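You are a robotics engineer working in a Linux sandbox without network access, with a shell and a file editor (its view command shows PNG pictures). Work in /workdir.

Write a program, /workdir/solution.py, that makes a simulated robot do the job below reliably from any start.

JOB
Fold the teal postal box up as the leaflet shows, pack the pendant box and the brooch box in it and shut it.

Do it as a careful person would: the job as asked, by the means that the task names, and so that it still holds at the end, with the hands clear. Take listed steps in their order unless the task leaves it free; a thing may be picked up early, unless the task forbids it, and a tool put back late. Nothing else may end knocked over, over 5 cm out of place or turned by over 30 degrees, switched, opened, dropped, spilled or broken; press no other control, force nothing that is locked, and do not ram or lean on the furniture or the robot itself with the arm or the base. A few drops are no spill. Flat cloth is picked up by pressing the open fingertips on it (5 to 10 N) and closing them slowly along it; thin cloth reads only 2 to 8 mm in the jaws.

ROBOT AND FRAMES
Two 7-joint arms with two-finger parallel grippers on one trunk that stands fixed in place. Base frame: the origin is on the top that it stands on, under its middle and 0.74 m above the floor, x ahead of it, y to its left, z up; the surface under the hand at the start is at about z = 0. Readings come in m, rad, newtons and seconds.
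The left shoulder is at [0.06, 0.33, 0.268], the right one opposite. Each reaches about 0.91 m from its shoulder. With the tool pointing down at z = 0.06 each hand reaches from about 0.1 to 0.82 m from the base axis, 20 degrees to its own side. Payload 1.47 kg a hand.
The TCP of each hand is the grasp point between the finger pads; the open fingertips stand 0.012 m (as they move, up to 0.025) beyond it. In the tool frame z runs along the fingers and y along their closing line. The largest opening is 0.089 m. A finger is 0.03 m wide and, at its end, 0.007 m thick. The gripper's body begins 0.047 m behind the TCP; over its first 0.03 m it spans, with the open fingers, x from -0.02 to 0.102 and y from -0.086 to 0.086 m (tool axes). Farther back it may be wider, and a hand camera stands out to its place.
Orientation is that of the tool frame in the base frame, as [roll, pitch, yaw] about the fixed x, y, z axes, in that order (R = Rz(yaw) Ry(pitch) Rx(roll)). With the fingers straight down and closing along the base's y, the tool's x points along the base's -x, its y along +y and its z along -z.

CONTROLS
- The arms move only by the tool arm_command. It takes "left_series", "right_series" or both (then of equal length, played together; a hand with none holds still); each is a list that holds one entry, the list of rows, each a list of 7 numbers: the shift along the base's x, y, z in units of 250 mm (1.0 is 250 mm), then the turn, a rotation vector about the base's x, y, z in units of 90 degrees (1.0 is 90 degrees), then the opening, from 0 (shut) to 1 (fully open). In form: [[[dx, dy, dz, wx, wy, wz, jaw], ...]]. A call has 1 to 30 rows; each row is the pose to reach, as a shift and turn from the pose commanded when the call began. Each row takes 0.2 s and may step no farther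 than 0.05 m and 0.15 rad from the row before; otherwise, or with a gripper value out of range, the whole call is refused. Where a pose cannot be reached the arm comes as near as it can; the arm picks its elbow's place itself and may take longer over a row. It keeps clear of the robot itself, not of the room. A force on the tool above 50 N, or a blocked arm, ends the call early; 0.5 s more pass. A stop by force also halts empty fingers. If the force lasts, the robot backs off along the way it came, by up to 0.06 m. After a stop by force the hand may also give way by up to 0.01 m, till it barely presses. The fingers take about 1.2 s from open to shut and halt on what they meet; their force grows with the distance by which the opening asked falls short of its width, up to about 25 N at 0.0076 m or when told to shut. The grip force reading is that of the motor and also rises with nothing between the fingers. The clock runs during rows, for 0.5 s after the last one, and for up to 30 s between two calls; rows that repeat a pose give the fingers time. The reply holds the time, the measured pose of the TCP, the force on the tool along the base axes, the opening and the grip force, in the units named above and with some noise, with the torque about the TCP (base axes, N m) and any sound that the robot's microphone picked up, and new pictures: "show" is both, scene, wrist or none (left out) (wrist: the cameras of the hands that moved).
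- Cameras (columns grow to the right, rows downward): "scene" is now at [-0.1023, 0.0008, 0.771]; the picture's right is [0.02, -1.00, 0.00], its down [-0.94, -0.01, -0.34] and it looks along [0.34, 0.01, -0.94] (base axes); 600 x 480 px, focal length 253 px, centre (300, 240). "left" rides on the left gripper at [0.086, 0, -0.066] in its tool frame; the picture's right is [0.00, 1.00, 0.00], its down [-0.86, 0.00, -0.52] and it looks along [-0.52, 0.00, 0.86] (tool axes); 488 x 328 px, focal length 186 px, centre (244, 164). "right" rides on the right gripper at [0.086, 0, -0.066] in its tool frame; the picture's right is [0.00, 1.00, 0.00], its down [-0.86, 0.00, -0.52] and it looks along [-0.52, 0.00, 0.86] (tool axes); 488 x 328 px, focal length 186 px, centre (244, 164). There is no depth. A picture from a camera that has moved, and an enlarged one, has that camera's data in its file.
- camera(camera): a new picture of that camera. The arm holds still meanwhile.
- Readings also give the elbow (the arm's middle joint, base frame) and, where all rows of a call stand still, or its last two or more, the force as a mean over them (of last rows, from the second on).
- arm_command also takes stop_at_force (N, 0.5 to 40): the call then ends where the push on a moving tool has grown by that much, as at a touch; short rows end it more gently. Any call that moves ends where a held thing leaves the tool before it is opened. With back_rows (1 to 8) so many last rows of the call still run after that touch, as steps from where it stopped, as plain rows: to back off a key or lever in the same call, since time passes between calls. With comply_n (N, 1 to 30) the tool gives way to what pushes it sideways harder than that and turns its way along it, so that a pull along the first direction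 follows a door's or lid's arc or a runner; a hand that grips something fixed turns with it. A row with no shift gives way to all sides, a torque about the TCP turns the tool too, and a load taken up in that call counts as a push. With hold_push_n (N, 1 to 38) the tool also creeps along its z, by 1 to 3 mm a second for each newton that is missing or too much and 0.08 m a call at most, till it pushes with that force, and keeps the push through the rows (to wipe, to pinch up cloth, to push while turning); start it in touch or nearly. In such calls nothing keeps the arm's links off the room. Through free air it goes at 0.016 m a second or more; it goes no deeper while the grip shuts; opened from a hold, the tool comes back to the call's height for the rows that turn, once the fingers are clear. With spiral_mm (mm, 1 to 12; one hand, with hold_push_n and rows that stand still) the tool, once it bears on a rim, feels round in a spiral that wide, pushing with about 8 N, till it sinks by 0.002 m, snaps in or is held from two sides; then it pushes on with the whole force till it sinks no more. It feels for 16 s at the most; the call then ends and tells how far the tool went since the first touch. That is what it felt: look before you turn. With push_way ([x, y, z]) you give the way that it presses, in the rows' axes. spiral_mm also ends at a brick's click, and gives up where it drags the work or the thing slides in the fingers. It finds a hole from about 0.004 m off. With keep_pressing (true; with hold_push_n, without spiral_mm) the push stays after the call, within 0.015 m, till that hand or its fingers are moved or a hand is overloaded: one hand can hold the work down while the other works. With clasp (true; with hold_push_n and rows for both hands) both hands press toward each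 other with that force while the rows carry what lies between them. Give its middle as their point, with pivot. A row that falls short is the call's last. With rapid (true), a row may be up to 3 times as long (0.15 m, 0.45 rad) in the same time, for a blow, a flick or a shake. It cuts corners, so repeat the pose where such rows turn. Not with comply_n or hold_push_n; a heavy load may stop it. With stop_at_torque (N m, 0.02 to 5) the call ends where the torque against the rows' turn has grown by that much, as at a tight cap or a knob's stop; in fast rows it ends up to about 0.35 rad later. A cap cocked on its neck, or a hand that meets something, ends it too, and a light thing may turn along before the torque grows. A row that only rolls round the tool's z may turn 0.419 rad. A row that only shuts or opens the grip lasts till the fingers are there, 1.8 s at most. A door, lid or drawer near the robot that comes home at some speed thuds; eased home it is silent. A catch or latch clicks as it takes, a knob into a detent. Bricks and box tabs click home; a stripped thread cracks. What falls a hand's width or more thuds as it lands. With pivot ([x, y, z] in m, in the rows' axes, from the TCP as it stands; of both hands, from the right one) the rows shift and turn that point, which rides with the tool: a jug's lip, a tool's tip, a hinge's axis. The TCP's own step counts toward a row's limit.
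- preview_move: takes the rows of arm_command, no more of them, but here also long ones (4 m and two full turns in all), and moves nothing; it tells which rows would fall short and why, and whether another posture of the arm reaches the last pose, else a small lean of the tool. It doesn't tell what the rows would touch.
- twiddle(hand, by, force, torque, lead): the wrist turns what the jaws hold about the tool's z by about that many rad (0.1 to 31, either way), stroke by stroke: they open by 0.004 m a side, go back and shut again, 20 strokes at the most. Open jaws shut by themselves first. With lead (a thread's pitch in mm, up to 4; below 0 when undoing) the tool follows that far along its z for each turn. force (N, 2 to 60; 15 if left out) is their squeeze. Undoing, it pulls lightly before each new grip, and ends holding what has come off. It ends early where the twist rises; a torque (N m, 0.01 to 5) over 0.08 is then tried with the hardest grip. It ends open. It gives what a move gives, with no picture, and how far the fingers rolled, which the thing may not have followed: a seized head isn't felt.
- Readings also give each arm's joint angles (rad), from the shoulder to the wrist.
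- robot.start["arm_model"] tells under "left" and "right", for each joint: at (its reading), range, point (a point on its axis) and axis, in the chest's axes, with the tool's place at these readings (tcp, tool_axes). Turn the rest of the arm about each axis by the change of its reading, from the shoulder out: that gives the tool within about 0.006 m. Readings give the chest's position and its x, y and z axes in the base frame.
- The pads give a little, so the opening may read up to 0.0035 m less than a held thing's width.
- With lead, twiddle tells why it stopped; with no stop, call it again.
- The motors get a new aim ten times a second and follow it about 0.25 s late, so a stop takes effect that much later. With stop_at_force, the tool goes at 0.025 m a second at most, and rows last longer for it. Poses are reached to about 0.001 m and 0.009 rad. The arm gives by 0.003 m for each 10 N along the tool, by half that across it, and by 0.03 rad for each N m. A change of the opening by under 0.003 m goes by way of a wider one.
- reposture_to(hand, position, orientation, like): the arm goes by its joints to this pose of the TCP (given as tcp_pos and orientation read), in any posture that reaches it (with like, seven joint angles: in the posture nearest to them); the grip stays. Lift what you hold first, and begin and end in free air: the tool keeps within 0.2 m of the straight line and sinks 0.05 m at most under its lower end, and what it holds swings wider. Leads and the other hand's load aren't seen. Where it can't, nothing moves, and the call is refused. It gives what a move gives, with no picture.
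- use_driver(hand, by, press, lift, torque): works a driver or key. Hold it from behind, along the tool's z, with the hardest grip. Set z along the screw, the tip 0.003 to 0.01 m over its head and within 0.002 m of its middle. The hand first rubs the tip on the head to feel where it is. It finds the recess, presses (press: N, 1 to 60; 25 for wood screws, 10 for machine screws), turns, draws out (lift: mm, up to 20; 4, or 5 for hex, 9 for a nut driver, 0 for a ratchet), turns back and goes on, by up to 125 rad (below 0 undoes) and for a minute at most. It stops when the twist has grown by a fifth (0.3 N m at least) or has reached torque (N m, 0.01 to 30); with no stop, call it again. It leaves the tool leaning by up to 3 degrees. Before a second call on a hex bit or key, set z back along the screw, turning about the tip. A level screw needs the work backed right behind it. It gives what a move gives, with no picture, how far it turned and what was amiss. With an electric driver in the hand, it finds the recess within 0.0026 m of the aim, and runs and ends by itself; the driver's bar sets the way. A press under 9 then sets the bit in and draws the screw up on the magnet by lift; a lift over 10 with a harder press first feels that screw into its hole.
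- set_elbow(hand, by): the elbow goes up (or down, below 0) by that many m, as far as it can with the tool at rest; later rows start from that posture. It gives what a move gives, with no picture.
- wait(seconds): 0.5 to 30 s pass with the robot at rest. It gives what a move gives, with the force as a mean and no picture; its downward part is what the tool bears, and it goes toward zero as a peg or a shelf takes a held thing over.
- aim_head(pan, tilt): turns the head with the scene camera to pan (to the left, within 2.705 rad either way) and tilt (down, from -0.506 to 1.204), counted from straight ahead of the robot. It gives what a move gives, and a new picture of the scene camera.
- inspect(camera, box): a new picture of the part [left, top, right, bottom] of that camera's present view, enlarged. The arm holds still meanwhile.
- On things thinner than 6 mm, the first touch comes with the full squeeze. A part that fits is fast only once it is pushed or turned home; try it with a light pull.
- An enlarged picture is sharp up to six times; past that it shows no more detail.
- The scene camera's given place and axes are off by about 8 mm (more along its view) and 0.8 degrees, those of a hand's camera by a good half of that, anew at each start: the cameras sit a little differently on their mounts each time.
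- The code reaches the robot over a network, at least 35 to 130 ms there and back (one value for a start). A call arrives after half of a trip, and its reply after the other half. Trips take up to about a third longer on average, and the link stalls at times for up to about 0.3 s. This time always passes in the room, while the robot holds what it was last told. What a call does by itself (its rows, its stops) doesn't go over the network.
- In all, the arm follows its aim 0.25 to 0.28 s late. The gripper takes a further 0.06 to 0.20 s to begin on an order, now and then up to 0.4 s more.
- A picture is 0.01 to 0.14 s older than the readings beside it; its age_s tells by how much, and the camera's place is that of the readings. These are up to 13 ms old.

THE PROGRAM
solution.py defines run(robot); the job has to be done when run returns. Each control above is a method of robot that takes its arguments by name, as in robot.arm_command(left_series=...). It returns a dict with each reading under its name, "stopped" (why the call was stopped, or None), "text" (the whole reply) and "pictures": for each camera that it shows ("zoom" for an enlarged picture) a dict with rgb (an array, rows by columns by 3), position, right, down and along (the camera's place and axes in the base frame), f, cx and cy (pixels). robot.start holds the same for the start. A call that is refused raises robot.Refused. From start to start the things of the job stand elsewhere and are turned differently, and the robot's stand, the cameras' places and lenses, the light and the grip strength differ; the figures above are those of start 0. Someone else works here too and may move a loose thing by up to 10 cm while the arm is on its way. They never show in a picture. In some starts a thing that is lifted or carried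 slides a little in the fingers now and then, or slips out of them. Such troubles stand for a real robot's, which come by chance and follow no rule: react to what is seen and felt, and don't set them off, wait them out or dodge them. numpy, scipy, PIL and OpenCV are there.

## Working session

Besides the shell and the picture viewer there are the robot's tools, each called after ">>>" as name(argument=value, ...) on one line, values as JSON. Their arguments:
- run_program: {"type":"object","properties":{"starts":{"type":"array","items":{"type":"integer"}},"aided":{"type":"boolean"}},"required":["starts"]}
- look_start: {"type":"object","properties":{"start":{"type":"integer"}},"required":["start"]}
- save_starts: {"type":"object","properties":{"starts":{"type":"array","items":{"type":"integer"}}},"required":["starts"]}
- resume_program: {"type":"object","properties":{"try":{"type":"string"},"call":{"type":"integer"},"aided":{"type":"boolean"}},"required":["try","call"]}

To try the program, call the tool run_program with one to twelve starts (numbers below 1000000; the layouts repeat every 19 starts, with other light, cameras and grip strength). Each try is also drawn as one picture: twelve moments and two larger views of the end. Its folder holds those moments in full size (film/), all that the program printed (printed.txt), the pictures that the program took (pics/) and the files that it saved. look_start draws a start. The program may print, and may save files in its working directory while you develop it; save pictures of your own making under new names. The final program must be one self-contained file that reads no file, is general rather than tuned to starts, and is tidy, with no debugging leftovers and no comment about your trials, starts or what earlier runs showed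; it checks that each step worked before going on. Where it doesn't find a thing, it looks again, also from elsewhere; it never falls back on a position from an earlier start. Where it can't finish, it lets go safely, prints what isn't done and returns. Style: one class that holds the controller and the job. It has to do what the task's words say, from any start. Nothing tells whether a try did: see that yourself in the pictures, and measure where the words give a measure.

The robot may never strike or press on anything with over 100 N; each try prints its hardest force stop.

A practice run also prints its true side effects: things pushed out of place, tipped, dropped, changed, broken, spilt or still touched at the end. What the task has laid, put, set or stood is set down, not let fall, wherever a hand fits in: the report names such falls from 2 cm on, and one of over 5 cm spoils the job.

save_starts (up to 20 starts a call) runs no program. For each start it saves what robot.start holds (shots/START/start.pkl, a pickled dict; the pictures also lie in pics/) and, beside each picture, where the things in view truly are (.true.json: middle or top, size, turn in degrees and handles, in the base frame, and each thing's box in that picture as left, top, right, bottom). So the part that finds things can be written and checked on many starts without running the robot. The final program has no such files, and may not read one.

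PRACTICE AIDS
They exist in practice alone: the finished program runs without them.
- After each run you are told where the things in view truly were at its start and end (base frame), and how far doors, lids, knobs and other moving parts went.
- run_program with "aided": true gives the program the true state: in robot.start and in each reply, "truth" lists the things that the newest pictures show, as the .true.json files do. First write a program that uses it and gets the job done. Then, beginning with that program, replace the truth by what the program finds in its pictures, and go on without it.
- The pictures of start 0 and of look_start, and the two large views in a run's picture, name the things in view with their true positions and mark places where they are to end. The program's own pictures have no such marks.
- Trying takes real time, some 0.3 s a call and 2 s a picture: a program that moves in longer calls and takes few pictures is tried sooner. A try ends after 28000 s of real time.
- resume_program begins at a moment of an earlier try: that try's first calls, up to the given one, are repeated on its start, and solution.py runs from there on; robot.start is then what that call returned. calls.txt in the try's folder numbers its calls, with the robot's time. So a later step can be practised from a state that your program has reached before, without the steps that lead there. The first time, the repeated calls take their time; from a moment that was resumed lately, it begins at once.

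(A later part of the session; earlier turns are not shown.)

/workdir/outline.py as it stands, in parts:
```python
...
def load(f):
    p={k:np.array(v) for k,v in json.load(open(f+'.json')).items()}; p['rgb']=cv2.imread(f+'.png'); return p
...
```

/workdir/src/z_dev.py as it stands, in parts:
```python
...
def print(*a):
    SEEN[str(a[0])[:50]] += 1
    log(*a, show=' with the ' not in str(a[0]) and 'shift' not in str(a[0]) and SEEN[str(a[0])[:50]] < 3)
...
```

View /workdir/pics/c606.png

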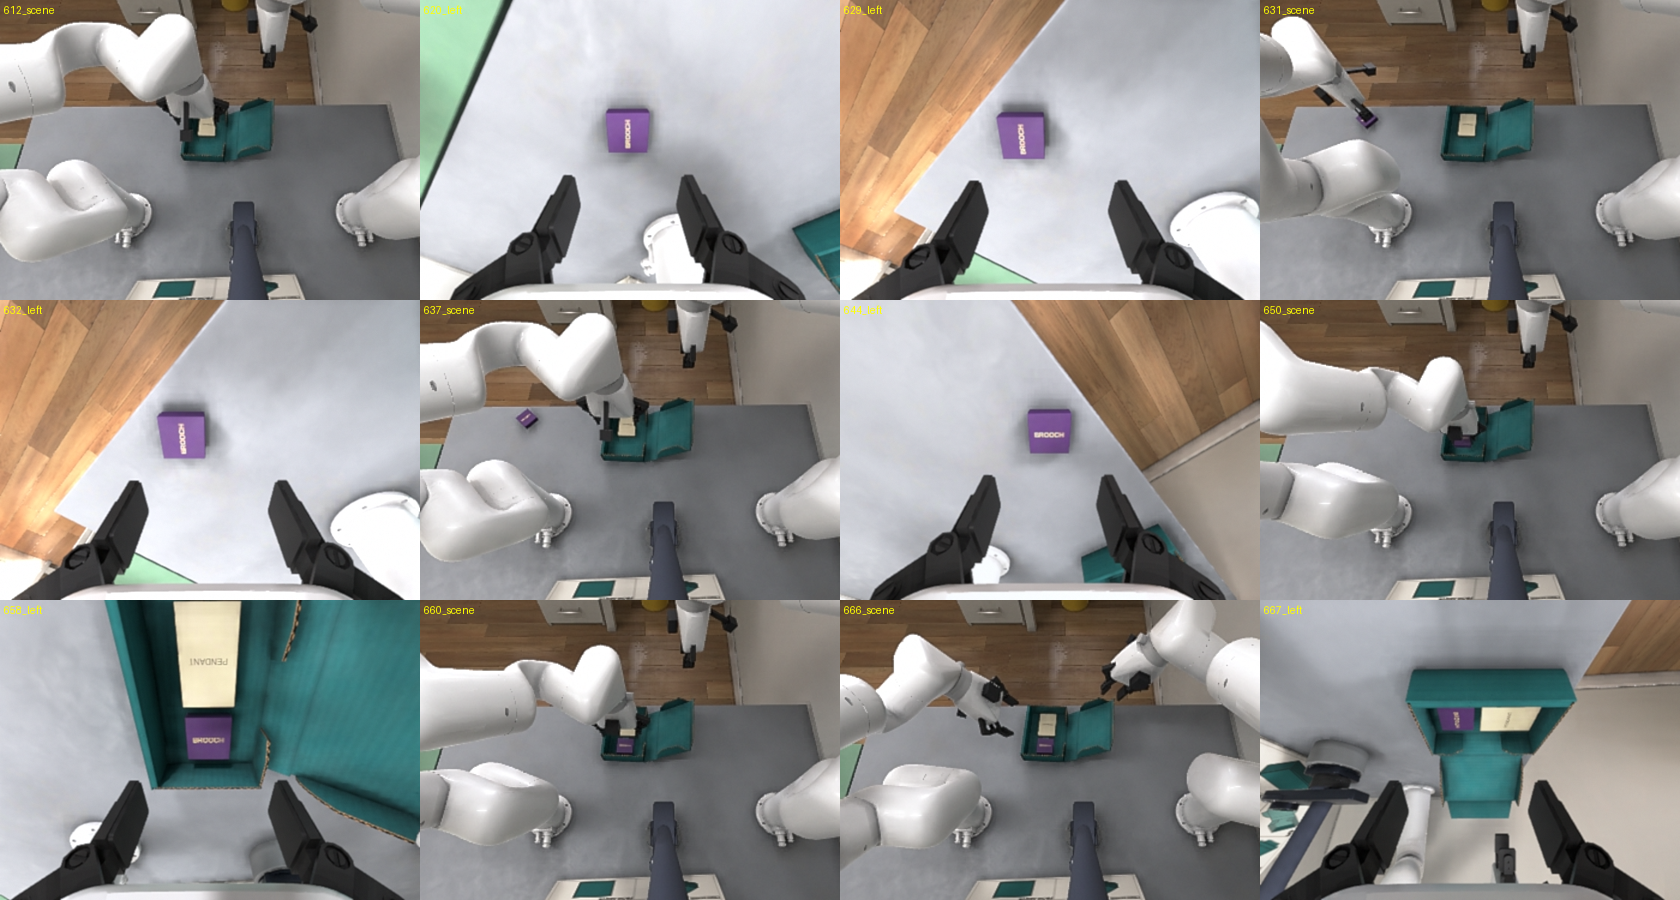

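```bash
cd /workdir && cat src/i_job.py
```

```text
    # Looking

    def views(self, cameras=('scene', *HANDS)):
        return [self.see(camera) for camera in cameras]

    def head_view(self, pan):
        return self.see('scene', self.call('aim_head', pan=pan, tilt=1.2)['pictures']['scene'])

    def look(self, thing=BOX, shapes=(), **cameras):
        """Bring a thing's pose up to date, if need be by searching from elsewhere.

        Gives how far it is from where it was thought to be; no end far if the arms had to move.
        """
        thought = self.poses[thing]
        if self.find(thing, self.views(**cameras), shapes):
            return np.inf if thought is None else pose_distance(thought, self.poses[thing])
        for skip in range(0, 10, 2):
            self.rest(skip)
            views = [self.head_view(pan) for pan in ((0.6, -0.6, 0.0) if skip else (0.0,))]
            if self.find(thing, views + self.views(HANDS), shapes):
                return np.inf
        raise Setback(f'the {thing} is not to be seen')

    def box_has_moved(self):
        """Look at the box with the arms as they are; whether it is seen to be elsewhere."""
        thought = self.pose
        return self.find(BOX, self.views()) and pose_distance(thought, self.pose) > 8

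    def survey(self):
        """Find the table, the walls, the leaflet and the things; gives the views taken."""
        pictures = [self.robot.start['pictures']['scene'],
                    self.call('aim_head', pan=0.0, tilt=1.2)['pictures']['scene']]
        for _ in range(2):
            views = [self.see('scene', picture) for picture in pictures]
            self.find_table(views)
        fits = [self.refine(BOX, views, pose) for pose in self.guesses(BOX, views)]
        if fits:
            self.refine(BOX, views, max(fits, key=QUALITY).pose, cameras=['scene'])
        self.find(BOX, views)
        if self.find_leaflet(views) < 0.3:
            views += [self.head_view(pan) for pan in (2.2, 1.0, -2.2, -1.0, 0.0)]
            self.find_leaflet(views)
        for item in ITEMS:
            self.find(item, views)
        self.rest()
        if self.pose is None:
            self.look()
        return views

    def calibrate(self, overview):
        """Learn how the cameras sit on their mounts, from views of the blank from all sides."""
        for _ in range(3):
            mounts, views = dict(self.mounts), [self.see('scene')]
            for hand, (side, height) in itertools.product(HANDS, ((0, 80), (120, 240), (240, 140))):
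                options = [Option(None, [way((u, v, height), tool(side + aside), OPEN)], None)
                           for u, v in ((0, 50), (0, 130), (0, -30), (80, 50), (-80, 50))
                           for aside in (0, 35, -35)]
                task = Task('view', options, [self.folds], False)
                plan = self.rate(task, self.pose[None], 30, [hand])[1][0]
                if plan and self.approach(plan.postures, plan.balls):
                    views.append(self.see(hand))
            self.rest()
            views = [self.masked(view, BOX) for view in (*views, self.see('scene'))]
            fit = self.refine(BOX, views, self.pose, cameras=list(self.mounts),
                              reaches=(24, 12, 8, 5, 3, 2))
            if fit.quality > 0.7:
                self.note(BOX, fit.pose)
                self.find_table([*overview, views[-1]])
                self.find_leaflet([*overview, views[-1]])
                return
            self.mounts = mounts
            self.look()
        raise Setback('the cameras do not agree on where the blank is')

    # Moving the small boxes

    @staticmethod
    def item_grips(item, lean, lengthwise, off_middle):
        """Ways to take a small box, with the width that each one grips."""
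        width = ITEMS[item][lengthwise]
        return [(way((*(off_middle - lean / 5) * ray(camera + behind), 4 + 15 * sin(lean)),
                     tool(camera, camera + behind, lean), min(width + 24, OPEN)), width)
                for camera in np.array([90, 270]) - 90 * lengthwise
                for behind in ((0, 180) if lean else (0,))]

    @staticmethod
    def errand(grip, poses, heights, base):
        """The way from above a small box, through its poses, to above where it is set down."""
        return [lifted(placed(grip, pose), height) for pose, height in zip(
            (poses[0], poses[0], *poses, poses[-1], poses[-1]), (95, 0, *heights, base, 95))]

    def carry_heights(self, item, poses):
        """How high a small box must be held to clear the other things, and no higher."""
        things = np.concatenate([self.surface(thing, pose)[::2]
                                 for thing, pose in self.poses.items()
                                 if thing != item and pose is not None])
        heights = np.full(poses.shape[:-1], 165)
        for level in (100, 50, 46, 20, 5):
            higher = cKDTree(np.r_[things[things[:, 2] > level, :2], [(1e4, 0)]])
            heights[higher.query(poses[..., :2])[0] > 85] = level + 5
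        return heights

    def errands(self, item, kinds, spots, bearings, costs, base):
        """Plans, the best first, to take a small box to one of some spots."""
        start, ignore = self.poses[item], [item, *self.contents()]
        shares = np.linspace(0, 1, 20)[:, None, None]
        for kind, style in itertools.product(kinds, STYLES):
            found = []
            for hand, (grip, width) in itertools.product(HANDS, self.item_grips(item, *kind)):
                pick = [placed(point, start[None]) for point in (lifted(grip, 95), grip)]
                if self.track(hand, pick, style, ignore)[2].min() < 5:
                    continue
                changes = wrap(bearings - np.degrees(np.arctan2(*pick[0].axes[0, 1::-1, 0])))
                changes = [change for change in (*changes, *changes - 360 * np.sign(changes))
                           if abs(change) < (100 if len(bearings) > 2 else 290)]
                cases = np.array(list(itertools.product(range(len(spots)), changes,
                                                        (0, 90, -90, 180, -180))))
                which = cases[:, 0].astype(int)
                shift = np.c_[spots[which] - start[:2], cases[:, 1]]
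                aside = shift[:, [1, 0, 2]] * [1, -1, 0] * cases[:, 2:]
                poses = start + shares * shift + np.sin(np.pi * shares) * aside / (
                    np.linalg.norm(shift[:, :2], axis=1, keepdims=True) + 1)
                heights = self.carry_heights(item, poses)
                first, balls, room = self.track(hand, self.errand(grip, poses, heights, base),
                                                style, ignore)
                swept = np.array([self.box_room(self.rim(item), some, ITEMS) for some in poses])
                room = np.min([room.min(1), self.box_gap(balls, 55).min(1),
                               swept.min(0) + np.maximum(8 - swept[0], 0)], 0)
                score = (costs[which] + np.linalg.norm(np.diff(poses, axis=0), axis=2).sum(0)
                         + 8 * heights.mean(0) - 25 * np.minimum(room, 20) + 1e6 * (room < 5))
                i = score.argmin()
                if room[i] >= 5:
                    found.append(Errand(score[i], hand, first[i], balls[i], grip, width,
                                        poses[:, i]))
            yield from sorted(found, key=lambda errand: errand.score)[:2]

    def transfer(self, item, kinds, spots, bearings, costs, base=0):
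        """Take a small box to one of some spots, low over the table; whether a hand can."""
        for _ in range(5):
            for errand in self.errands(item, kinds, spots, bearings, costs, base):
                if self.approach({errand.hand: errand.posture}, errand.balls):
                    break
            else:
                return False
            hand, poses = errand.hand, errand.poses
            self.set_jaws(hand, errand.grip.opening)
            if self.look(item, cameras=[hand]) < 15:
                break
        else:
            raise Setback(f'the {item} does not stay in its place')
        poses = poses + np.linspace(pose_change(poses[0], self.poses[item]), 0, len(poses))
        grip = placed(errand.grip, poses[0])
        try:
            self.move(hand, [lifted(grip, 95)])
            self.move(hand, [grip], 5, rest=1, stop_at_force=15)
            self.pinch(hand, errand.width)
            if not self.convey(item, errand, poses, base):
                self.convey(item, errand, poses[::-1], 0)
                raise Setback(f'the place for the {item} has changed')
        finally:
            self.set_jaws(hand, min(self.measured(hand).opening + 8, OPEN))
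            self.rise(hand, 100)
            self.set_jaws(hand, OPEN)
            self.look(item, cameras=[hand])
        return True

    def convey(self, item, errand, poses, base):
        """Carry a gripped small box through poses and set it down; whether its place is free."""
        hand, heights = errand.hand, self.carry_heights(item, poses)
        path = self.errand(errand.grip._replace(opening=0), poses, heights, base)
        self.move(hand, path[2:-2], 25, 6, holding=True)
        self.note(item, poses[-1])
        self.pinch(hand, errand.width)
        if base and self.box_has_moved():
            return False
        try:
            self.move(hand, [lifted(path[-2], 10)], 5, holding=True, stop_at_force=10)
        except Setback:
            self.aim[hand] = self.aim[hand]._replace(opening=0)
            self.move(hand, path[-3:-2], 10)
            self.find(BOX, self.views())
            return False
        self.move(hand, path[-2:-1], 3, rest=2, holding=True)
        return True

    def drags(self, item):
        """Plans, each with its cost, to press on a small box and drag it into the open."""
        start, half = self.poses[item], np.divide(ITEMS[item], (2, 2, 1))
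        pulls = np.array([(*far * ray(bearing), 0) for far in (0, 50, 90) for bearing in BEARINGS])
        space = self.box_room(self.rim(item), start + pulls, [item])
        off_box = cKDTree(self.surface(BOX, self.pose)[:, :2]).query((start + pulls)[:, :2])[0]
        pulls = pulls[pulls.any(1) & (space > min(space[0] + 10, 25))
                      & (off_box > 60) & (off_box[0] > 20)]
        costs = np.linalg.norm((start + pulls)[:, :2] - MIDDLE, axis=1) / 10
        spots = list(itertools.product((0, -1, 1), (0, -1, 1), [1])) * (half - (8, 8, 0))
        presses = [touching(spot, UP, tool(toward + roll, toward, lean), 4)
                   for lean in (0, 25, 45, 62) for spot in place(spots, start)
                   for toward in range(0, 360, 30) for roll in range(0, 360, 90)]
        tips, axes, _ = map(np.array, zip(*presses))
        for k, hand, style in itertools.product(np.argsort(costs)[:4], HANDS, STYLES):
            path = [Way(tips + share * pulls[k] + back * (UP - axes[..., 2]), axes, 4)
                    for share, back in ((0, 55), (0, 25), (0, 0), (0.5, 0), (1, 0), (1, 55))]
            first, balls, room = self.track(hand, path, style, [item])
            room = np.minimum(room, self.box_gap(balls, 10)).clip(max=20)
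            cost = costs[k] + 4 * abs(first[:, 0]) + 8 * axes[:, 2, 2] - room.min(1) - room.mean(1)
            i = cost.argmin()
            if room[i].min() > 0:
                yield cost[i], hand, first[i], balls[i], [Way(point.tip[i], axes[i], 4)
                                                          for point in path]

    def draw_out(self, item):
        """Drag a small box away from whatever keeps the hands from gripping it, if one can."""
        for _, hand, posture, balls, path in sorted(self.drags(item), key=lambda plan: plan[0])[:8]:
            if self.approach({hand: posture}, balls):
                break
        else:
            return
        above, _, start, _, end, _ = path
        press = {'hold_push_n': 8, 'push_way': [0, 0, -1]}
        try:
            self.move(hand, [above], rest=2)
            self.move(hand, [lifted(start, 3)], 5, stop_at_force=10)
            self.move(hand, [start], rest=7, **press)
            self.move(hand, [end], 8, **press)
        finally:
            now = self.measured(hand)
            self.move(hand, [lifted(now, 5), shifted(now, above.tip - start.tip)], 15)
            self.look(item)

    def free_spots(self, item):
        """Spots with room for a small box, and which of them each hand reaches with ease."""
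        poses = np.array(list(itertools.product(range(100, 760, 50), range(-700, 750, 50), [0.0])))
        ring = np.array([(*65 * ray(angle), 5) for angle in range(0, 360, 45)])
        box = cKDTree(self.surface(BOX, self.pose)[:, :2])
        poses = poses[(self.box_room(ring, poses, [item]) > 10) & (box.query(poses[:, :2])[0] > 90)]
        reached = []
        for hand in HANDS:
            rooms = [self.track(hand, [placed(way((0, 0, z), tool(camera), 76), poses)
                                       for z in (100, 4)], STYLES[0], [item])[2].min(1)
                     for camera in (0, 90, 180, 270)]
            far = np.linalg.norm(poses[:, :2] - self.arms[hand]['points'][0, :2], axis=1)
            reached.append((np.sort(rooms, 0)[-2] > 20) & (far < 680))
        return poses[:, :2], np.array(reached)

    def deliver(self, item, kinds, goals, *details):
        """Transfer a small box; where no hand can, first get it to where it is easier to reach."""
        if self.transfer(item, kinds, goals, *details):
            return
        spots, reached = self.free_spots(item)
        hands = reached.sum(0) * (np.linalg.norm(spots - self.poses[item][:2], axis=1) > 40)
        spots = spots[hands >= hands.max(initial=1)]
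        costs = 2 * cKDTree(goals).query(spots)[0]
        best = np.argsort(costs)[:25]
        if not (len(best) and self.transfer(item, GRIPS, spots[best], BEARINGS, costs[best])):
            self.draw_out(item)
        if not self.transfer(item, kinds, goals, *details):
            raise Setback(f'no hand can take the {item} where it is to go')

    def clear_away(self, item):
        """Set a small box aside, out of the space that the folding needs."""
        def remoteness(spots):
            return np.linalg.norm(spots[..., None, :2] - [self.pose[:2], MIDDLE], axis=-1).min(-1)

        self.look(item, cameras=['scene'])
        spots, reached = self.free_spots(item)
        enough = min(380, remoteness(spots[reached.any(0)]).max() - 60)
        if remoteness(self.poses[item]) < enough:
            costs = 5 * np.maximum(480 - remoteness(spots), 0)
            order = np.argsort(costs + np.linalg.norm(spots - self.poses[item][:2], axis=1))
            best = np.concatenate([order[(mine & (remoteness(spots) > enough + 10))[order]][:15]
                                   for mine in reached])
            self.deliver(item, GRIPS, spots[best], BEARINGS, costs[best])

    def clear_table(self):
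        """Set the small boxes aside, with a few tries; the job may also do without."""
        for item in ITEMS:
            for _ in range(4 * (item not in self.contents())):
                try:
                    self.clear_away(item)
                    break
                except Setback as setback:
                    print(f'  setback: {setback}')

    def pack_task(self, item, u, shape):
        paths = [[way((u, 0, z), tool(camera), 60) for z in (self.hover(shape), 7)]
                 for camera in (0, 180)]
        options = [Option(None, path, partial(self.pack, item, u)) for path in paths]
        packed = self.contents()
        done = item in packed and (len(packed) == len(ITEMS) or abs(
            local(self.poses[item], self.pose)[0] - u) < 9)
        return Task(f'pack the {item}', options, [shape], done)

    def pack(self, item, u, *_):
        upright = GRIPS[:1 if item == 'pendant box' else 2]
        self.deliver(item, upright, place(np.array([(u, 0, 0)]), self.pose)[:, :2],
                     self.pose[2] + np.array([0, 180]), np.zeros(1), CARD)

    # Moving the postal box

    def shift(self, stages):
        """Slide the box to a place where the hands can do the next tasks."""
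        self.bad_places.append(self.pose)
        view = self.see('scene')
        for item in set(ITEMS) - set(self.contents()):
            self.check_on(item, view)
        poses, grips, graph = self.carry_map()
        count, flat = len(poses), grips[0][1].tip[2] <= CARD
        here = pose_distance(poses, self.pose).argmin()
        target = self.best_place(stages, poses, dijkstra(graph, False, here)[:count])
        if target is None:
            self.forget_setbacks()
            self.clear_table()
            raise Setback('there is no place where the next step can be done')
        costs, onward = dijkstra(graph, False, target, return_predecessors=True)
        idle = 0
        while pose_distance(self.pose, poses[target]) > (12 if flat else 7) and idle < 3:
            before = self.pose
            detours = np.tile(pose_distance(poses, self.pose), len(grips))
            scores = np.where(detours < 45, 3 * detours + costs[count:], np.inf)
            for node in count + np.argsort(scores)[:min(np.isfinite(scores).sum(), 60)]:
                (hand, grip), leg = grips[node // count - 1], []
                while node >= count:
                    leg.append(poses[node % count])
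                    node = onward[node]
                if self.carry(hand, grip, np.array(leg[len(leg) > 1:]), flat):
                    break
            else:
                raise Setback('the box cannot be carried on from here')
            if flat and self.next_task(stages[0], 7):
                return
            idle += 0.2 + (pose_distance(before, self.pose) < 10)

    def carry(self, hand, grip, leg, flat):
        """Slide the box through poses, as far as one grip allows; whether it allows any."""
        distance = pose_distance(self.pose, leg)
        if distance[-1] < 5:
            return False
        if flat:
            # Pressed card slips under the fingers, so it is drawn in short pulls that overshoot.
            leg = leg[:max(np.cumprod(distance < 130).sum(), 1)]
            more = pose_change(self.pose, leg[-1]) * min(0.7, 25 / (distance[len(leg) - 1] + 1))
            leg = np.r_[leg, leg[-1:] + more]
        ends = [placed(point, self.pose[None]) for point in (raised(grip, self.hover()), grip)]
        first, balls, room = self.track(hand, ends + [placed(grip, pose[None]) for pose in leg],
                                        STYLES[0], self.contents())
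        _, above, exits = self.track(hand, [placed(raised(grip, self.hover()), leg)], STYLES[0],
                                     self.contents())
        if room[0, :3].min() < 4:
            return False
        leg = leg[:max(np.cumprod((room[0, 2:] > 4) & (exits[:, 0] > 4)).sum(), 1)]
        if not self.approach({hand: first[0]}, np.r_[balls[0, :len(leg) + 2], above[len(leg) - 1]]):
            return False
        if self.look() > 12:
            return True
        try:
            self.go(hand, [raised(grip, self.hover()), lifted(grip, 8 if flat else 45)])
            if flat:
                self.go(hand, [lifted(grip, -1)], 5)
                self.move(hand, [self.aim[hand]], rest=3, hold_push_n=12)
                self.move(hand, [placed(grip, pose) for pose in leg], 12, 4, hold_push_n=12)
            else:
                self.go(hand, [lifted(grip, 1)], 5, stop_at_force=12)
                self.pinch(hand, CARD)
                shut = lifted(grip, 1)._replace(opening=0)
                self.move(hand, [placed(shut, pose) for pose in leg], 16, 5, rest=1, holding=True)
                self.set_jaws(hand, grip.opening)
            self.note(BOX, self.pose + pose_change(self.pose, leg[-1]) * (0.6 if flat else 1))
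        finally:
            self.rise(hand, self.hover())
            self.look()
        return True

    # The job

    def steps(self):
        """The leaflet's steps and the packing, in order, each a stage of tasks in any order."""
        return {
            'stand the sides up': [partial(self.side_task, name) for name in SIDE],
            'turn the ears in': [partial(self.ear_task, name, end, 79)
                                 for name in SIDE for end in ('front', 'back')],
            'square the sides': [partial(self.straighten_task, name) for name in SIDE],
            'raise the front wall': [self.curl_task],
            'lock the inner wall': [self.lock_task],
            'square the back ears': [partial(self.ear_task, name, 'back', 84) for name in SIDE],
            'raise the back wall': [self.back_wall_task],
            'fold the wings and the flap': [*(partial(self.wing_task, name) for name in SIDE),
                                            self.flap_task],
            'set the body down': [self.lower_task],
            'pack the small boxes': [partial(self.pack_task, item, u)
                                     for item, u in zip(ITEMS, (-30, 44))],
            'shut the lid': [self.shut_task]}

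    def perform(self, task, plan):
        print(f'{task.name} with the {plan.hand} hand')
        if not self.approach(plan.postures, plan.balls):
            self.barred[plan.hand].append(plan.postures[plan.hand])
            raise Setback('the arms find no way past each other')
        if self.look() > 12:
            return
        self.tries[task.name] += 1
        try:
            plan.option.act(plan.hand, plan.option.hold)
        finally:
            self.rise(plan.hand, plan.option.path[-1].tip[2])
            if plan.option.hold:
                self.rise(OTHER[plan.hand], plan.option.hold[0].tip[2])
            self.look(BOX, task.shapes)

    def forget_setbacks(self):
        self.barred, self.bad_places = {hand: [] for hand in HANDS}, []

    def open_tasks(self, stage):
        return [task for task in (build(dict(self.folds)) for build in stage) if not task.done]

    def next_task(self, stage, least=5):
        """An open task that can be done where the box stands, with its plan."""
        for task in sorted(self.open_tasks(stage), key=lambda task: self.tries[task.name] // 2):
            (room,), (plan,) = self.rate(task, self.pose[None], 20)
            if room > least:
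                return task, plan
        return None

    def work_through(self, stages):
        """Do the first stage's tasks, each till it is seen to be done.

        One that keeps failing is tried in another posture, and then with the box elsewhere.
        """
        self.forget_setbacks()
        self.tries, here = Counter(), Counter()
        for _ in range(10 + 3 * len(stages[0])):
            if not self.open_tasks(stages[0]):
                return
            try:
                task, plan = self.next_task(stages[0]) or (None, None)
                if task is None or here[task.name] >= 4:
                    here.clear()
                    self.shift(stages)
                    continue
                here[task.name] += 1
                if here[task.name] > 1:
                    self.barred[plan.hand].append(plan.postures[plan.hand])
                self.perform(task, plan)
            except Setback as setback:
                print(f'  setback: {setback}')
        if tasks := self.open_tasks(stages[0]):
            raise Setback('could not ' + ' and '.join(task.name for task in tasks))

    def withdraw(self):
        """Let go of whatever is held, and take the hands clear of the work."""
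        for hand in HANDS:
            if self.measured(hand).tip[2] < 90:
                self.rise(hand, 100)
        with suppress(Setback):
            self.rest()

    def run(self):
        steps = self.steps()
        try:
            self.calibrate(self.survey())
            self.clear_table()
            for name in list(steps):
                self.work_through(list(steps.values()))
                del steps[name]
            print('The postal box is folded, packed and shut.')
        except Exception as trouble:  # whatever went wrong, the hands must still withdraw
            print(f'Stopped: {trouble}.\nNot done: {", ".join(steps)}.')
        self.withdraw()


def run(robot):
    BoxFolder(robot).run()
```

```bash
cd /workdir && python - <<'E'
import json, numpy as np
for n in ['604_left','607_left','613_left','620_left','629_left','632_left','638_left','644_left','651_left','658_left']:
    m=json.load(open(f'runs/100_start606/pics/{n}.json'))
    print(n, {k:(np.round(v,3).tolist() if not isinstance(v,str) else v) for k,v in m.items() if k not in('f','cx','cy','width','height')})
E
sed -n 555,667p runs/100_start606/calls.txt | awk '{printf "%s:%s:%s  ", $1,$2,substr($4,1,4)} END{print ""}'; cat src/f_motion.py
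```

```text
604_left {'position': [0.434, 0.109, 0.178], 'right': [-0.051, -0.999, 0.001], 'down': [-0.855, 0.044, 0.517], 'along': [-0.517, 0.025, -0.856], 'age_s': 0.088}
607_left {'position': [0.434, 0.109, 0.178], 'right': [-0.051, -0.999, 0.002], 'down': [-0.855, 0.044, 0.517], 'along': [-0.516, 0.025, -0.856], 'age_s': 0.075}
613_left {'position': [0.186, 0.122, 0.246], 'right': [0.057, 0.998, -0.001], 'down': [0.852, -0.048, 0.521], 'along': [0.52, -0.031, -0.854], 'age_s': 0.102}
620_left {'position': [0.212, 0.61, 0.187], 'right': [0.706, -0.709, 0.003], 'down': [-0.608, -0.603, 0.517], 'along': [-0.365, -0.366, -0.856], 'age_s': 0.073}
629_left {'position': [0.423, 0.369, 0.173], 'right': [-0.676, -0.737, -0.0], 'down': [-0.632, 0.58, 0.515], 'along': [-0.379, 0.348, -0.857], 'age_s': 0.085}
632_left {'position': [0.423, 0.37, 0.172], 'right': [-0.676, -0.736, -0.0], 'down': [-0.631, 0.58, 0.515], 'along': [-0.379, 0.349, -0.857], 'age_s': 0.086}
638_left {'position': [0.187, 0.123, 0.247], 'right': [0.061, 0.998, 0.001], 'down': [0.854, -0.053, 0.518], 'along': [0.517, -0.031, -0.856], 'age_s': 0.105}
644_left {'position': [0.438, 0.511, 0.187], 'right': [0.734, -0.679, 0.0], 'down': [-0.582, -0.63, 0.514], 'along': [-0.349, -0.378, -0.858], 'age_s': 0.09}
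651_left {'position': [0.36, 0.113, 0.148], 'right': [-0.056, -0.998, 0.004], 'down': [-0.855, 0.05, 0.516], 'along': [-0.515, 0.026, -0.857], 'age_s': 0.099}
658_left {'position': [0.361, 0.113, 0.178], 'right': [-0.057, -0.998, 0.003], 'down': [-0.855, 0.05, 0.516], 'along': [-0.515, 0.026, -0.857], 'age_s': 0.08}
555:984.3:repo  556:986.4:repo  557:988.5:repo  558:990.5:repo  559:991.5:arm_  560:991.5:came  561:992.4:arm_  562:997.0:arm_  563:998.9:arm_  564:1004.7:arm_  565:1006.8:arm_  566:1006.9:came  567:1007.1:came  568:1007.2:came  569:1010.8:arm_  570:1012.6:arm_  571:1013.6:arm_  572:1015.6:arm_  573:1016.5:arm_  574:1016.6:came  575:1017.9:arm_  576:1017.9:came  577:1018.1:came  578:1018.3:came  579:1021.8:repo  580:1024.2:repo  581:1025.0:repo  582:1025.1:came  583:1025.3:came  584:1025.4:came  585:1028.2:repo  586:1029.7:repo  587:1031.2:repo  588:1032.0:repo  589:1033.0:arm_  590:1033.1:came  591:1034.0:arm_  592:1038.5:arm_  593:1040.4:arm_  594:1045.9:arm_  595:1047.0:wait  596:1048.8:arm_  597:1051.2:arm_  598:1052.7:arm_  599:1052.8:came  600:1054.1:arm_  601:1054.2:came  602:1054.4:came  603:1054.6:came  604:1057.2:repo  605:1058.7:repo  606:1059.5:repo  607:1059.5:came  608:1059.8:came  609:1059.9:came  610:1063.7:repo  611:1066.1:repo  612:1066.9:repo  613:1067.9:arm_  614:1068.0:came  615:1068.8:arm_  616:1073.4:arm_  617:1075.3:arm_  618:1080.1:arm_  619:1081.5:arm_  620:1081.6:came  621:1081.8:came  622:1081.9:came  623:1085.2:arm_  624:1087.0:arm_  625:1088.0:arm_  626:1090.0:arm_  627:1091.0:arm_  628:1091.0:came  629:1092.3:arm_  630:1092.3:came  631:1092.5:came  632:1092.7:came  633:1095.4:repo  634:1097.4:repo  635:1099.4:repo  636:1099.5:came  637:1099.7:came  638:1099.8:came  639:1102.1:arm_  640:1105.8:arm_  641:1107.4:arm_  642:1108.6:arm_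  643:1109.8:arm_  644:1111.0:arm_  645:1112.7:arm_  646:1114.0:arm_  647:1114.1:came  648:1114.3:came  649:1114.5:came  650:1117.8:arm_  651:1124.4:arm_  652:1129.4:arm_  653:1133.6:arm_  654:1140.1:arm_  655:1141.5:arm_  656:1157.1:wait  657:1158.5:arm_  658:1159.4:arm_  659:1160.8:arm_  660:1162.8:arm_  661:1162.9:came  662:1163.1:came  663:1163.2:came  664:1169.0:repo  665:1171.2:repo  666:1173.4:repo  667:1174.3:repo  
    # Motion

    def call(self, control, **arguments):
        try:
            reply = getattr(self.robot, control)(**arguments)
        except self.robot.Refused as refusal:
            raise Setback(f'{control} was refused: {refusal}') from refusal
        if 'left_tcp_pos' in reply:
            self.reading = reply
        self.clicks += ' '.join(re.findall('heard: .*', reply['text'])).count('click')
        for hand, reason in re.findall(r'(left|right) hand (out of reach.*)', reply['text']):
            self.barred[hand].append(self.joints(hand)[0])
            reply['stopped'] = reason
        return reply

    def move(self, hand, path, step=40, swing=7, rest=0, holding=False, **options):
        """Take a hand through way points in the base frame, by steps of a fifth of a second."""
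        rows = spaced([self.aim[hand], *path], step, swing)[1:]
        rows += rows[-1:] * rest
        restarts = 0
        while rows:
            start = self.aim[hand]
            tcp = start.tip - start.axes[:, 2] * finger_reach(start.opening)
            opening, series = start.opening, []
            for row in rows[:30]:
                # The gripper makes small changes by way of a wide opening, so they are left out.
                left = abs(rows[-1].opening - row.opening)
                if abs(row.opening - opening) >= 3.6 and not 0.01 < left < 3.6:
                    opening = row.opening
                shift = row.tip - row.axes[:, 2] * finger_reach(opening) - tcp
                series.append([*shift / 250, *turn_between(start.axes, row.axes) / 90,
                               np.clip(opening / OPEN, 0, 1)])
            reply = self.call('arm_command', **{f'{hand}_series': [np.array(series).tolist()]},
                              **options)
            if not reply['stopped']:
                self.aim[hand] = rows[len(series) - 1]._replace(opening=opening)
                rows = rows[len(series):]
                continue
            done = max(int((re.findall(r'row (\d+)', reply['stopped']) or [1])[0]) - 1, 0)
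            helper, press = OTHER[hand], self.aim[OTHER[hand]]
            self.call('wait', seconds=0.6)
            self.aim = {each: self.measured(each) for each in HANDS}
            restarts += 1
            if holding or restarts > 3 or 'held thing' not in reply['stopped']:
                raise Setback(f'the {hand} hand was stopped: {reply["stopped"]}')
            # A stop relaxes both arms, so a hand that held the box down has to press anew.
            if press.tip[2] < self.aim[helper].tip[2] - 2 and self.force(helper)[2] < 10:
                self.move(helper, [press], 5)
            rows = spaced([self.aim[hand], rows[done]], 10, swing)[1:] + rows[done + 1:]

    def go(self, hand, path, *pace, **options):
        """Take a hand through way points in the box frame."""
        self.move(hand, [placed(point, self.pose) for point in path], *pace, **options)

    def set_jaws(self, hand, opening, rest=1):
        self.move(hand, [self.aim[hand]._replace(opening=opening)], rest=rest)

    def rise(self, hand, height):
        """Loosen the fingers and lift the hand straight up, as far as it will go."""
        opening = max(self.aim[hand].opening + 6, self.measured(hand).opening + 4)
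        loose = self.aim[hand]._replace(opening=np.clip(opening, 25, OPEN))
        path = [lifted(loose, 1), raised(loose, max(height, loose.tip[2]))]
        with suppress(Setback):
            self.move(hand, path, 25, rest=1)

    def free_postures(self, hand):
        """Postures in the air, to pass through or to wait in; the first ones are for resting."""
        grid = np.array(list(itertools.product((0, -120, 120), (270, 360, 460), (330, 430, 220),
                                               (-10, 15, -35, 40, -60, 70, -85, 100))))
        camera, far, height, bearing = grid.T
        bearing = -SIDE[hand] * bearing
        tips = np.c_[self.arms[hand]['points'][0, :2] + far[:, None] * ray(bearing), height]
        joints, found = self.posture(hand, Way(tips, spin(bearing + camera) @ tool(0), OPEN))
        return joints[found & (self.joint_room(hand, joints) > 0.15)]

    def airspace(self, hand, joints, other):
        """The clearance of postures on the way, with the other arm's balls where they are."""
        balls = self.balls(hand, joints, self.aim[hand].opening)
        gaps = [self.clearance(hand, balls), gap(balls[:, 4:], other[4:]) - SHYNESS,
                (balls[:, 17:, 2] - balls[:, 17:, 3]).min(1) - 25]
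        if self.pose is not None:
            gaps.append(self.box_gap(balls))
        return np.min(gaps, 0)

    def route(self, hand, ends, other):
        """Postures that lead from one to another, each straight from the last; None if none do."""
        _, _, tcp, axes = self.links(hand, ends)
        above = [self.follow(hand, ends, Way(tcp + height * UP, axes, OPEN), 8)[0]
                 for height in (70, 150, 240)]
        stops = np.concatenate([ends, *above, self.stops[hand]])
        room = self.airspace(hand, stops, other)
        if room[1] < 0:
            return None
        limits = np.minimum(room - 3, 20)
        usable = np.flatnonzero((room > 22) & (self.joint_room(hand, stops) > 0.1)
                                | (np.arange(len(stops)) < 8))
        lengths = np.linalg.norm((stops[:, None] - stops) * [3, 3, 2, 2, 1, 1, 0.6], axis=-1)

        def clear(first, second):
            first, second = np.broadcast_arrays(first, second)
            count = int(lengths[first, second].max() * 4) + 3
            joints = np.linspace(stops[first], stops[second], count, axis=1).reshape(-1, 7)
            room = np.concatenate([self.airspace(hand, joints[some], other)
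                                   for some in batches(len(joints))]).reshape(len(first), -1)
            floor = np.minimum(np.minimum(limits[first], limits[second]), 20)
            return (room > np.maximum(floor, limits[:2].min())[:, None]).all(1)

        for pool in (usable[:2], usable[:8], usable):
            pairs = np.array(list(itertools.product(pool[clear(0, pool)], pool[clear(pool, 1)])))
            first, second = pairs.T
            pairs = pairs[np.argsort(lengths[0, first] + lengths[first, second]
                                     + lengths[second, 1], kind='stable')][:400]
            for some in np.array_split(pairs, len(pairs) // 25 + 1):
                good = some[clear(*some.T)]
                if len(good):
                    return stops[[i for i in dict.fromkeys(good[0]) if i > 1] + [1]]
        return None

    def swing_through(self, hand, postures):
        """Go by the joints, in hops short enough to keep to the planned way."""
        for goal in postures:
            start = self.joints(hand)[0]
            count = int(np.abs((goal - start) * [1, 1, 1, 1, 0.7, 0.7, 0.5]).max() / 0.8) + 1
            for joints in np.linspace(start, goal, count + 1)[1:]:
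                _, _, tcp, axes = self.links(hand, np.linspace(self.joints(hand)[0], joints, 6))
                opening = self.aim[hand].opening
                path = [Way(*point, opening)
                        for point in zip(tcp + axes[..., 2] * finger_reach(opening), axes)]
                try:
                    stopped = self.call(
                        'reposture_to', hand=hand, position=(tcp[-1] / 1000).tolist(),
                        orientation=Rotation.from_matrix(axes[-1]).as_euler('xyz').tolist(),
                        like=joints.tolist())['stopped']
                except Setback:
                    self.move(hand, path[1:], 20, 4)
                    stopped = np.abs(self.joints(hand) - joints).max() > 0.25 and 'off its way'
                self.aim[hand] = path[-1]
                if stopped:
                    self.aim = {each: self.measured(each) for each in HANDS}
                    raise Setback(f'the {hand} arm was stopped: {stopped}')

    def travel(self, *legs):
        """Go to a series of (hand, posture), if the whole series is clear; whether it is."""
        now, routes = {hand: self.joints(hand) for hand in HANDS}, []
        for hand, goal in legs:
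            other = self.balls(OTHER[hand], now[OTHER[hand]], self.aim[OTHER[hand]].opening)[0]
            routes.append(self.route(hand, np.r_[now[hand], [goal]], other))
            if routes[-1] is None:
                return False
            now[hand] = goal[None]
        for (hand, _), postures in zip(legs, routes):
            self.swing_through(hand, postures)
        return True

    def waiting_postures(self, hand, busy, wide):
        """A few postures, the nearest first, in which an arm keeps wide of the other's balls."""
        stops = np.r_[self.joints(hand), self.stops[hand]]
        busy = busy[..., 4:, :].reshape(-1, 4)
        room = np.minimum(self.airspace(hand, stops, busy[:5]) + wide - 40,
                          gap(self.balls(hand, stops, OPEN)[:, 4:], busy))
        order = np.argsort(np.abs(stops - stops[0]).sum(1) + np.maximum(wide - room, 0))
        return stops[order[room[order] > 10][:30:6]]

    def rest(self, skip=0):
        """Draw the arms back, out of each other's way and of the scene camera's."""
        for hand in HANDS * 2:
            clear = self.airspace(hand, self.stops[hand], self.balls_now(OTHER[hand])) > 35
            for goal in self.stops[hand][clear][skip:][:2]:
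                if np.abs(goal - self.joints(hand)).max() < 0.1 or self.travel((hand, goal)):
                    break

    def approach(self, goals, busy):
        """Bring the hands to postures, if they can; one without keeps clear of the busy balls."""
        def series():
            choices = [goals]
            for hand in set(HANDS) - set(goals):
                choices = [{**goals, hand: posture}
                           for posture in self.waiting_postures(hand, busy, 40)]
            for choice, order in itertools.product(choices, (HANDS, HANDS[::-1])):
                yield [(hand, choice[hand]) for hand in order]
            for choice, first in itertools.product(choices[:1], goals):
                second = OTHER[first]
                ends = self.balls(first, np.r_[self.joints(first), [goals[first]]], OPEN)
                for aside in self.waiting_postures(second, ends, 120):
                    yield (second, aside), (first, choice[first]), (second, choice[second])

        if any(self.travel(*legs) for legs in series()):
            return True
        self.rest()
        return any(self.travel(*legs) for legs in series())
```

>>> run_program(starts=[613,614,615,616,617,618,619,620,621,622,624,625])

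```text
start 613: the program ran to its end; ended at 1478 s after 797 calls; force stops 0; side effects: none; picture: runs/101_start613/film.png
truly, at the start (base frame, m): teal postal box middle [0.14, 0.089, 0.002], turned -80.0 degrees; pendant box middle [0.26, 0.307, 0.009], turned -58.0 degrees; teal postal box inside top [0.142, 0.089, 0.003], turned -80.0 degrees; brooch box middle [0.054, -0.207, 0.009], turned 90.0 degrees; postal box leaflet middle [0.537, 0.116, 0.133], turned -83.0 degrees; teal postal box lid flap middle [0.382, 0.131, 0.002], turned to 0.0 degrees (shut 90.0, open 0.0); teal postal box right lid wing middle [0.326, 0.021, 0.002], turned to 0.0 degrees (shut 90.0, open 0.0); teal postal box lid middle [0.306, 0.118, 0.002], turned to -0.0 degrees (shut 90.0, open 0.0); teal postal box right back ear middle [0.244, -0.003, 0.002], turned to 0.0 degrees (shut 90.0, open 0.0); teal postal box back wall middle [0.226, 0.104, 0.002], turned to -0.0 degrees (shut 90.0, open 0.0); teal postal box left lid wing middle [0.292, 0.216, 0.002], turned to 0.0 degrees (shut 90.0, open 0.0)
truly, at the end (base frame, m): teal postal box inside top [0.296, -0.179, 0.003], turned 28.0 degrees; teal postal box wall top middle [0.325, -0.234, 0.047], turned to 82.5 degrees (shut 90.0, open 0.0); teal postal box lid middle [0.293, -0.174, 0.045], turned to 94.5 degrees (shut 90.0, open 0.0); teal postal box inner wall middle [0.324, -0.231, 0.025], turned to 96.5 degrees (shut 90.0, open 0.0); teal postal box front wall middle [0.327, -0.237, 0.024], turned to 89.4 degrees (shut 90.0, open 0.0); teal postal box lid flap middle [0.321, -0.227, 0.025], turned to 85.1 degrees (shut 90.0, open 0.0); teal postal box left side middle [0.22, -0.221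, 0.024], turned to 89.5 degrees (shut 90.0, open 0.0); teal postal box right lid wing middle [0.365, -0.138, 0.028], turned to 94.8 degrees (shut 90.0, open 0.0); teal postal box right side middle [0.373, -0.139, 0.024], turned to 89.8 degrees (shut 90.0, open 0.0); teal postal box back wall middle [0.266, -0.123, 0.024], turned to 87.3 degrees (shut 90.0, open 0.0); postal box leaflet middle [0.537, 0.116, 0.133], turned -83.0 degrees
truly, parts that move: teal postal box lid flap turns from 90 (shut) to 0 (open) degrees: 0 at the start, 0 to 99.5 on the way, 85.1 at the end; teal postal box right lid wing turns from 90 (shut) to 0 (open) degrees: 0 at the start, 0 to 171.6 on the way, 94.8 at the end; teal postal box lid turns from 90 (shut) to 0 (open) degrees: -0 at the start, -0.5 to 94.5 on the way, 94.5 at the end; teal postal box right back ear turns from 90 (shut) to 0 (open) degrees: 0 at the start, -6 to 165.1 on the way, 89.4 at the end; teal postal box back wall turns from 90 (shut) to 0 (open) degrees: -0 at the start, -0.8 to 90.6 on the way, 87.3 at the end; teal postal box left lid wing turns from 90 (shut) to 0 (open) degrees: 0 at the start, 0 to 169.8 on the way, 93.5 at the end; teal postal box left back ear turns from 90 (shut) to 0 (open) degrees: 0 at the start, -4.3 to 166.8 on the way, 89.4 at the end; teal postal box left side turns from 90 (shut) to 0 (open) degrees: 0 at the start, 0 to 136.5 on the way, 89.5 at the end
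fold the right side with the right hand
fold the left side with the left hand
fold the left side with the left hand
fold the left front ear with the right hand
fold the left back ear with the left hand
fold the right front ear with the right hand
fold the right back ear with the left hand
fold the left side with the left hand
fold the right side with the left hand
curl the front wall with the right hand
  setback: the right hand was stopped: stopped in row 4 (right hand): the force on the tool changed by as much as was asked; the commanded pose now lies on the row's line, as far along as the tool got
curl the front wall with the right hand
  setback: the right hand was stopped: stopped in row 4 (right hand): the force on the tool changed by as much as was asked; the commanded pose now lies on the row's line, as far along as the tool got
curl the front wall with the right hand
lock the front wall with the right hand
fold the back wall with the right hand
fold the left wing with the right hand
fold the flap with the left hand
fold the right wing with the left hand
set the body down with the right hand
pack the pendant box with the left hand
pack the brooch box with the left hand
shut the lid with the left hand
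The postal box is folded, packed and shut.

start 614: the program ran to its end; ended at 1449 s after 767 calls; force stops 0; side effects: none; picture: runs/101_start614/film.png
truly, at the start (base frame, m): teal postal box middle [0.257, 0.312, 0.002], turned -145.0 degrees; pendant box middle [0.481, 0.516, 0.009], turned 93.0 degrees; teal postal box inside top [0.258, 0.311, 0.003], turned -145.0 degrees; brooch box middle [0.203, 0.004, 0.009], turned 125.0 degrees; postal box leaflet middle [0.499, 0.026, 0.133], turned -144.0 degrees; teal postal box lid flap middle [0.398, 0.112, 0.002], turned to 0.0 degrees (shut 90.0, open 0.0); teal postal box left front ear middle [0.295, 0.448, 0.002], turned to -0.0 degrees (shut 90.0, open 0.0); teal postal box lid middle [0.354, 0.175, 0.002], turned to -0.0 degrees (shut 90.0, open 0.0); teal postal box left side middle [0.347, 0.375, 0.002], turned to 0.0 degrees (shut 90.0, open 0.0); teal postal box left lid wing middle [0.436, 0.229, 0.002], turned to 0.0 degrees (shut 90.0, open 0.0); teal postal box right lid wing middle [0.275, 0.116, 0.002], turned to 0.0 degrees (shut 90.0, open 0.0); teal postal box left back ear middle [0.396, 0.304, 0.002], turned to 0.0 degrees (shut 90.0, open 0.0); teal postal box back wall middle [0.307, 0.241, 0.002], turned to -0.0 degrees (shut 90.0, open 0.0); teal postal box front wall middle [0.207, 0.383, 0.002], turned to -0.0 degrees (shut 90.0, open 0.0); teal postal box right back ear middle [0.218, 0.179, 0.002], turned to 0.0 degrees (shut 90.0, open 0.0); teal postal box right side middle [0.168, 0.249, 0.002], turned to 0.0 degrees (shut 90.0, open 0.0)
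truly, at the end (base frame, m): teal postal box middle [0.435, 0.275, 0.002], turned -57.0 degrees; teal postal box wall top middle [0.384, 0.242, 0.047], turned to 82.2 degrees (shut 90.0, open 0.0); teal postal box front wall middle [0.382, 0.24, 0.024], turned to 89.4 degrees (shut 90.0, open 0.0); teal postal box inner wall middle [0.388, 0.244, 0.025], turned to 96.8 degrees (shut 90.0, open 0.0); teal postal box lid middle [0.441, 0.279, 0.045], turned to 93.5 degrees (shut 90.0, open 0.0); teal postal box right side middle [0.483, 0.203, 0.024], turned to 89.3 degrees (shut 90.0, open 0.0); teal postal box left lid wing middle [0.395, 0.345, 0.028], turned to 93.5 degrees (shut 90.0, open 0.0); teal postal box left side middle [0.388, 0.348, 0.024], turned to 89.6 degrees (shut 90.0, open 0.0); teal postal box back wall middle [0.49, 0.311, 0.024], turned to 87.9 degrees (shut 90.0, open 0.0); postal box leaflet middle [0.499, 0.026, 0.133], turned -144.0 degrees
truly, parts that move: teal postal box lid flap turns from 90 (shut) to 0 (open) degrees: 0 at the start, 0 to 101.9 on the way, 86.3 at the end; teal postal box left front ear turns from 90 (shut) to 0 (open) degrees: -0 at the start, -4.4 to 162.2 on the way, 89.6 at the end; teal postal box lid turns from 90 (shut) to 0 (open) degrees: -0 at the start, -0.2 to 93.5 on the way, 93.5 at the end; teal postal box left side turns from 90 (shut) to 0 (open) degrees: 0 at the start, 0 to 136.6 on the way, 89.6 at the end; teal postal box left lid wing turns from 90 (shut) to 0 (open) degrees: 0 at the start, 0 to 169.9 on the way, 93.5 at the end; teal postal box right lid wing turns from 90 (shut) to 0 (open) degrees: 0 at the start, 0 to 172 on the way, 94.6 at the end; teal postal box left back ear turns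 from 90 (shut) to 0 (open) degrees: 0 at the start, -4.4 to 168.8 on the way, 89.4 at the end; teal postal box back wall turns from 90 (shut) to 0 (open) degrees: -0 at the start, -0.3 to 90.5 on the way, 87.9 at the end
fold the left side with the left hand
fold the right side with the right hand
fold the left back ear with the left hand
fold the right front ear with the right hand
fold the right back ear with the right hand
fold the left front ear with the left hand
fold the left side with the left hand
curl the front wall with the right hand
lock the front wall with the right hand
fold the back wall with the right hand
fold the left wing with the right hand
fold the right wing with the left hand
fold the flap with the right hand
set the body down with the left hand
pack the pendant box with the left hand
pack the brooch box with the left hand
shut the lid with the left hand
The postal box is folded, packed and shut.

start 615: the program ran to its end; ended at 1266 s after 705 calls; force stops 0; side effects: none; picture: runs/101_start615/film.png
truly, at the start (base frame, m): teal postal box middle [0.168, -0.034, 0.002], turned 109.0 degrees; pendant box middle [0.167, -0.241, 0.009], turned 100.0 degrees; teal postal box inside top [0.167, -0.035, 0.003], turned 109.0 degrees; brooch box middle [0.251, 0.182, 0.009], turned -153.0 degrees; teal postal box inner wall middle [0.299, 0.01, 0.002], turned to -0.0 degrees (shut 90.0, open 0.0); teal postal box wall top middle [0.275, 0.002, 0.002], turned to -0.0 degrees (shut 90.0, open 0.0); teal postal box front wall middle [0.251, -0.007, 0.002], turned to -0.0 degrees (shut 90.0, open 0.0); teal postal box right front ear middle [0.218, 0.097, 0.002], turned to -0.0 degrees (shut 90.0, open 0.0);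 teal postal box left front ear middle [0.288, -0.109, 0.002], turned to -0.0 degrees (shut 90.0, open 0.0)
truly, at the end (base frame, m): teal postal box inside top [0.269, 0.111, 0.003], turned 169.0 degrees; teal postal box wall top middle [0.282, 0.173, 0.047], turned to 83.7 degrees (shut 90.0, open 0.0); teal postal box front wall middle [0.282, 0.176, 0.024], turned to 89.4 degrees (shut 90.0, open 0.0); teal postal box inner wall middle [0.281, 0.169, 0.025], turned to 95.4 degrees (shut 90.0, open 0.0); teal postal box lid middle [0.268, 0.106, 0.045], turned to 94.4 degrees (shut 90.0, open 0.0); teal postal box left lid wing middle [0.348, 0.092, 0.028], turned to 93.5 degrees (shut 90.0, open 0.0); teal postal box left side middle [0.354, 0.096, 0.024], turned to 89.7 degrees (shut 90.0, open 0.0); teal postal box right side middle [0.185, 0.13, 0.024], turned to 89.8 degrees (shut 90.0, open 0.0); teal postal box back wall middle [0.257, 0.049, 0.024], turned to 87.3 degrees (shut 90.0, open 0.0)
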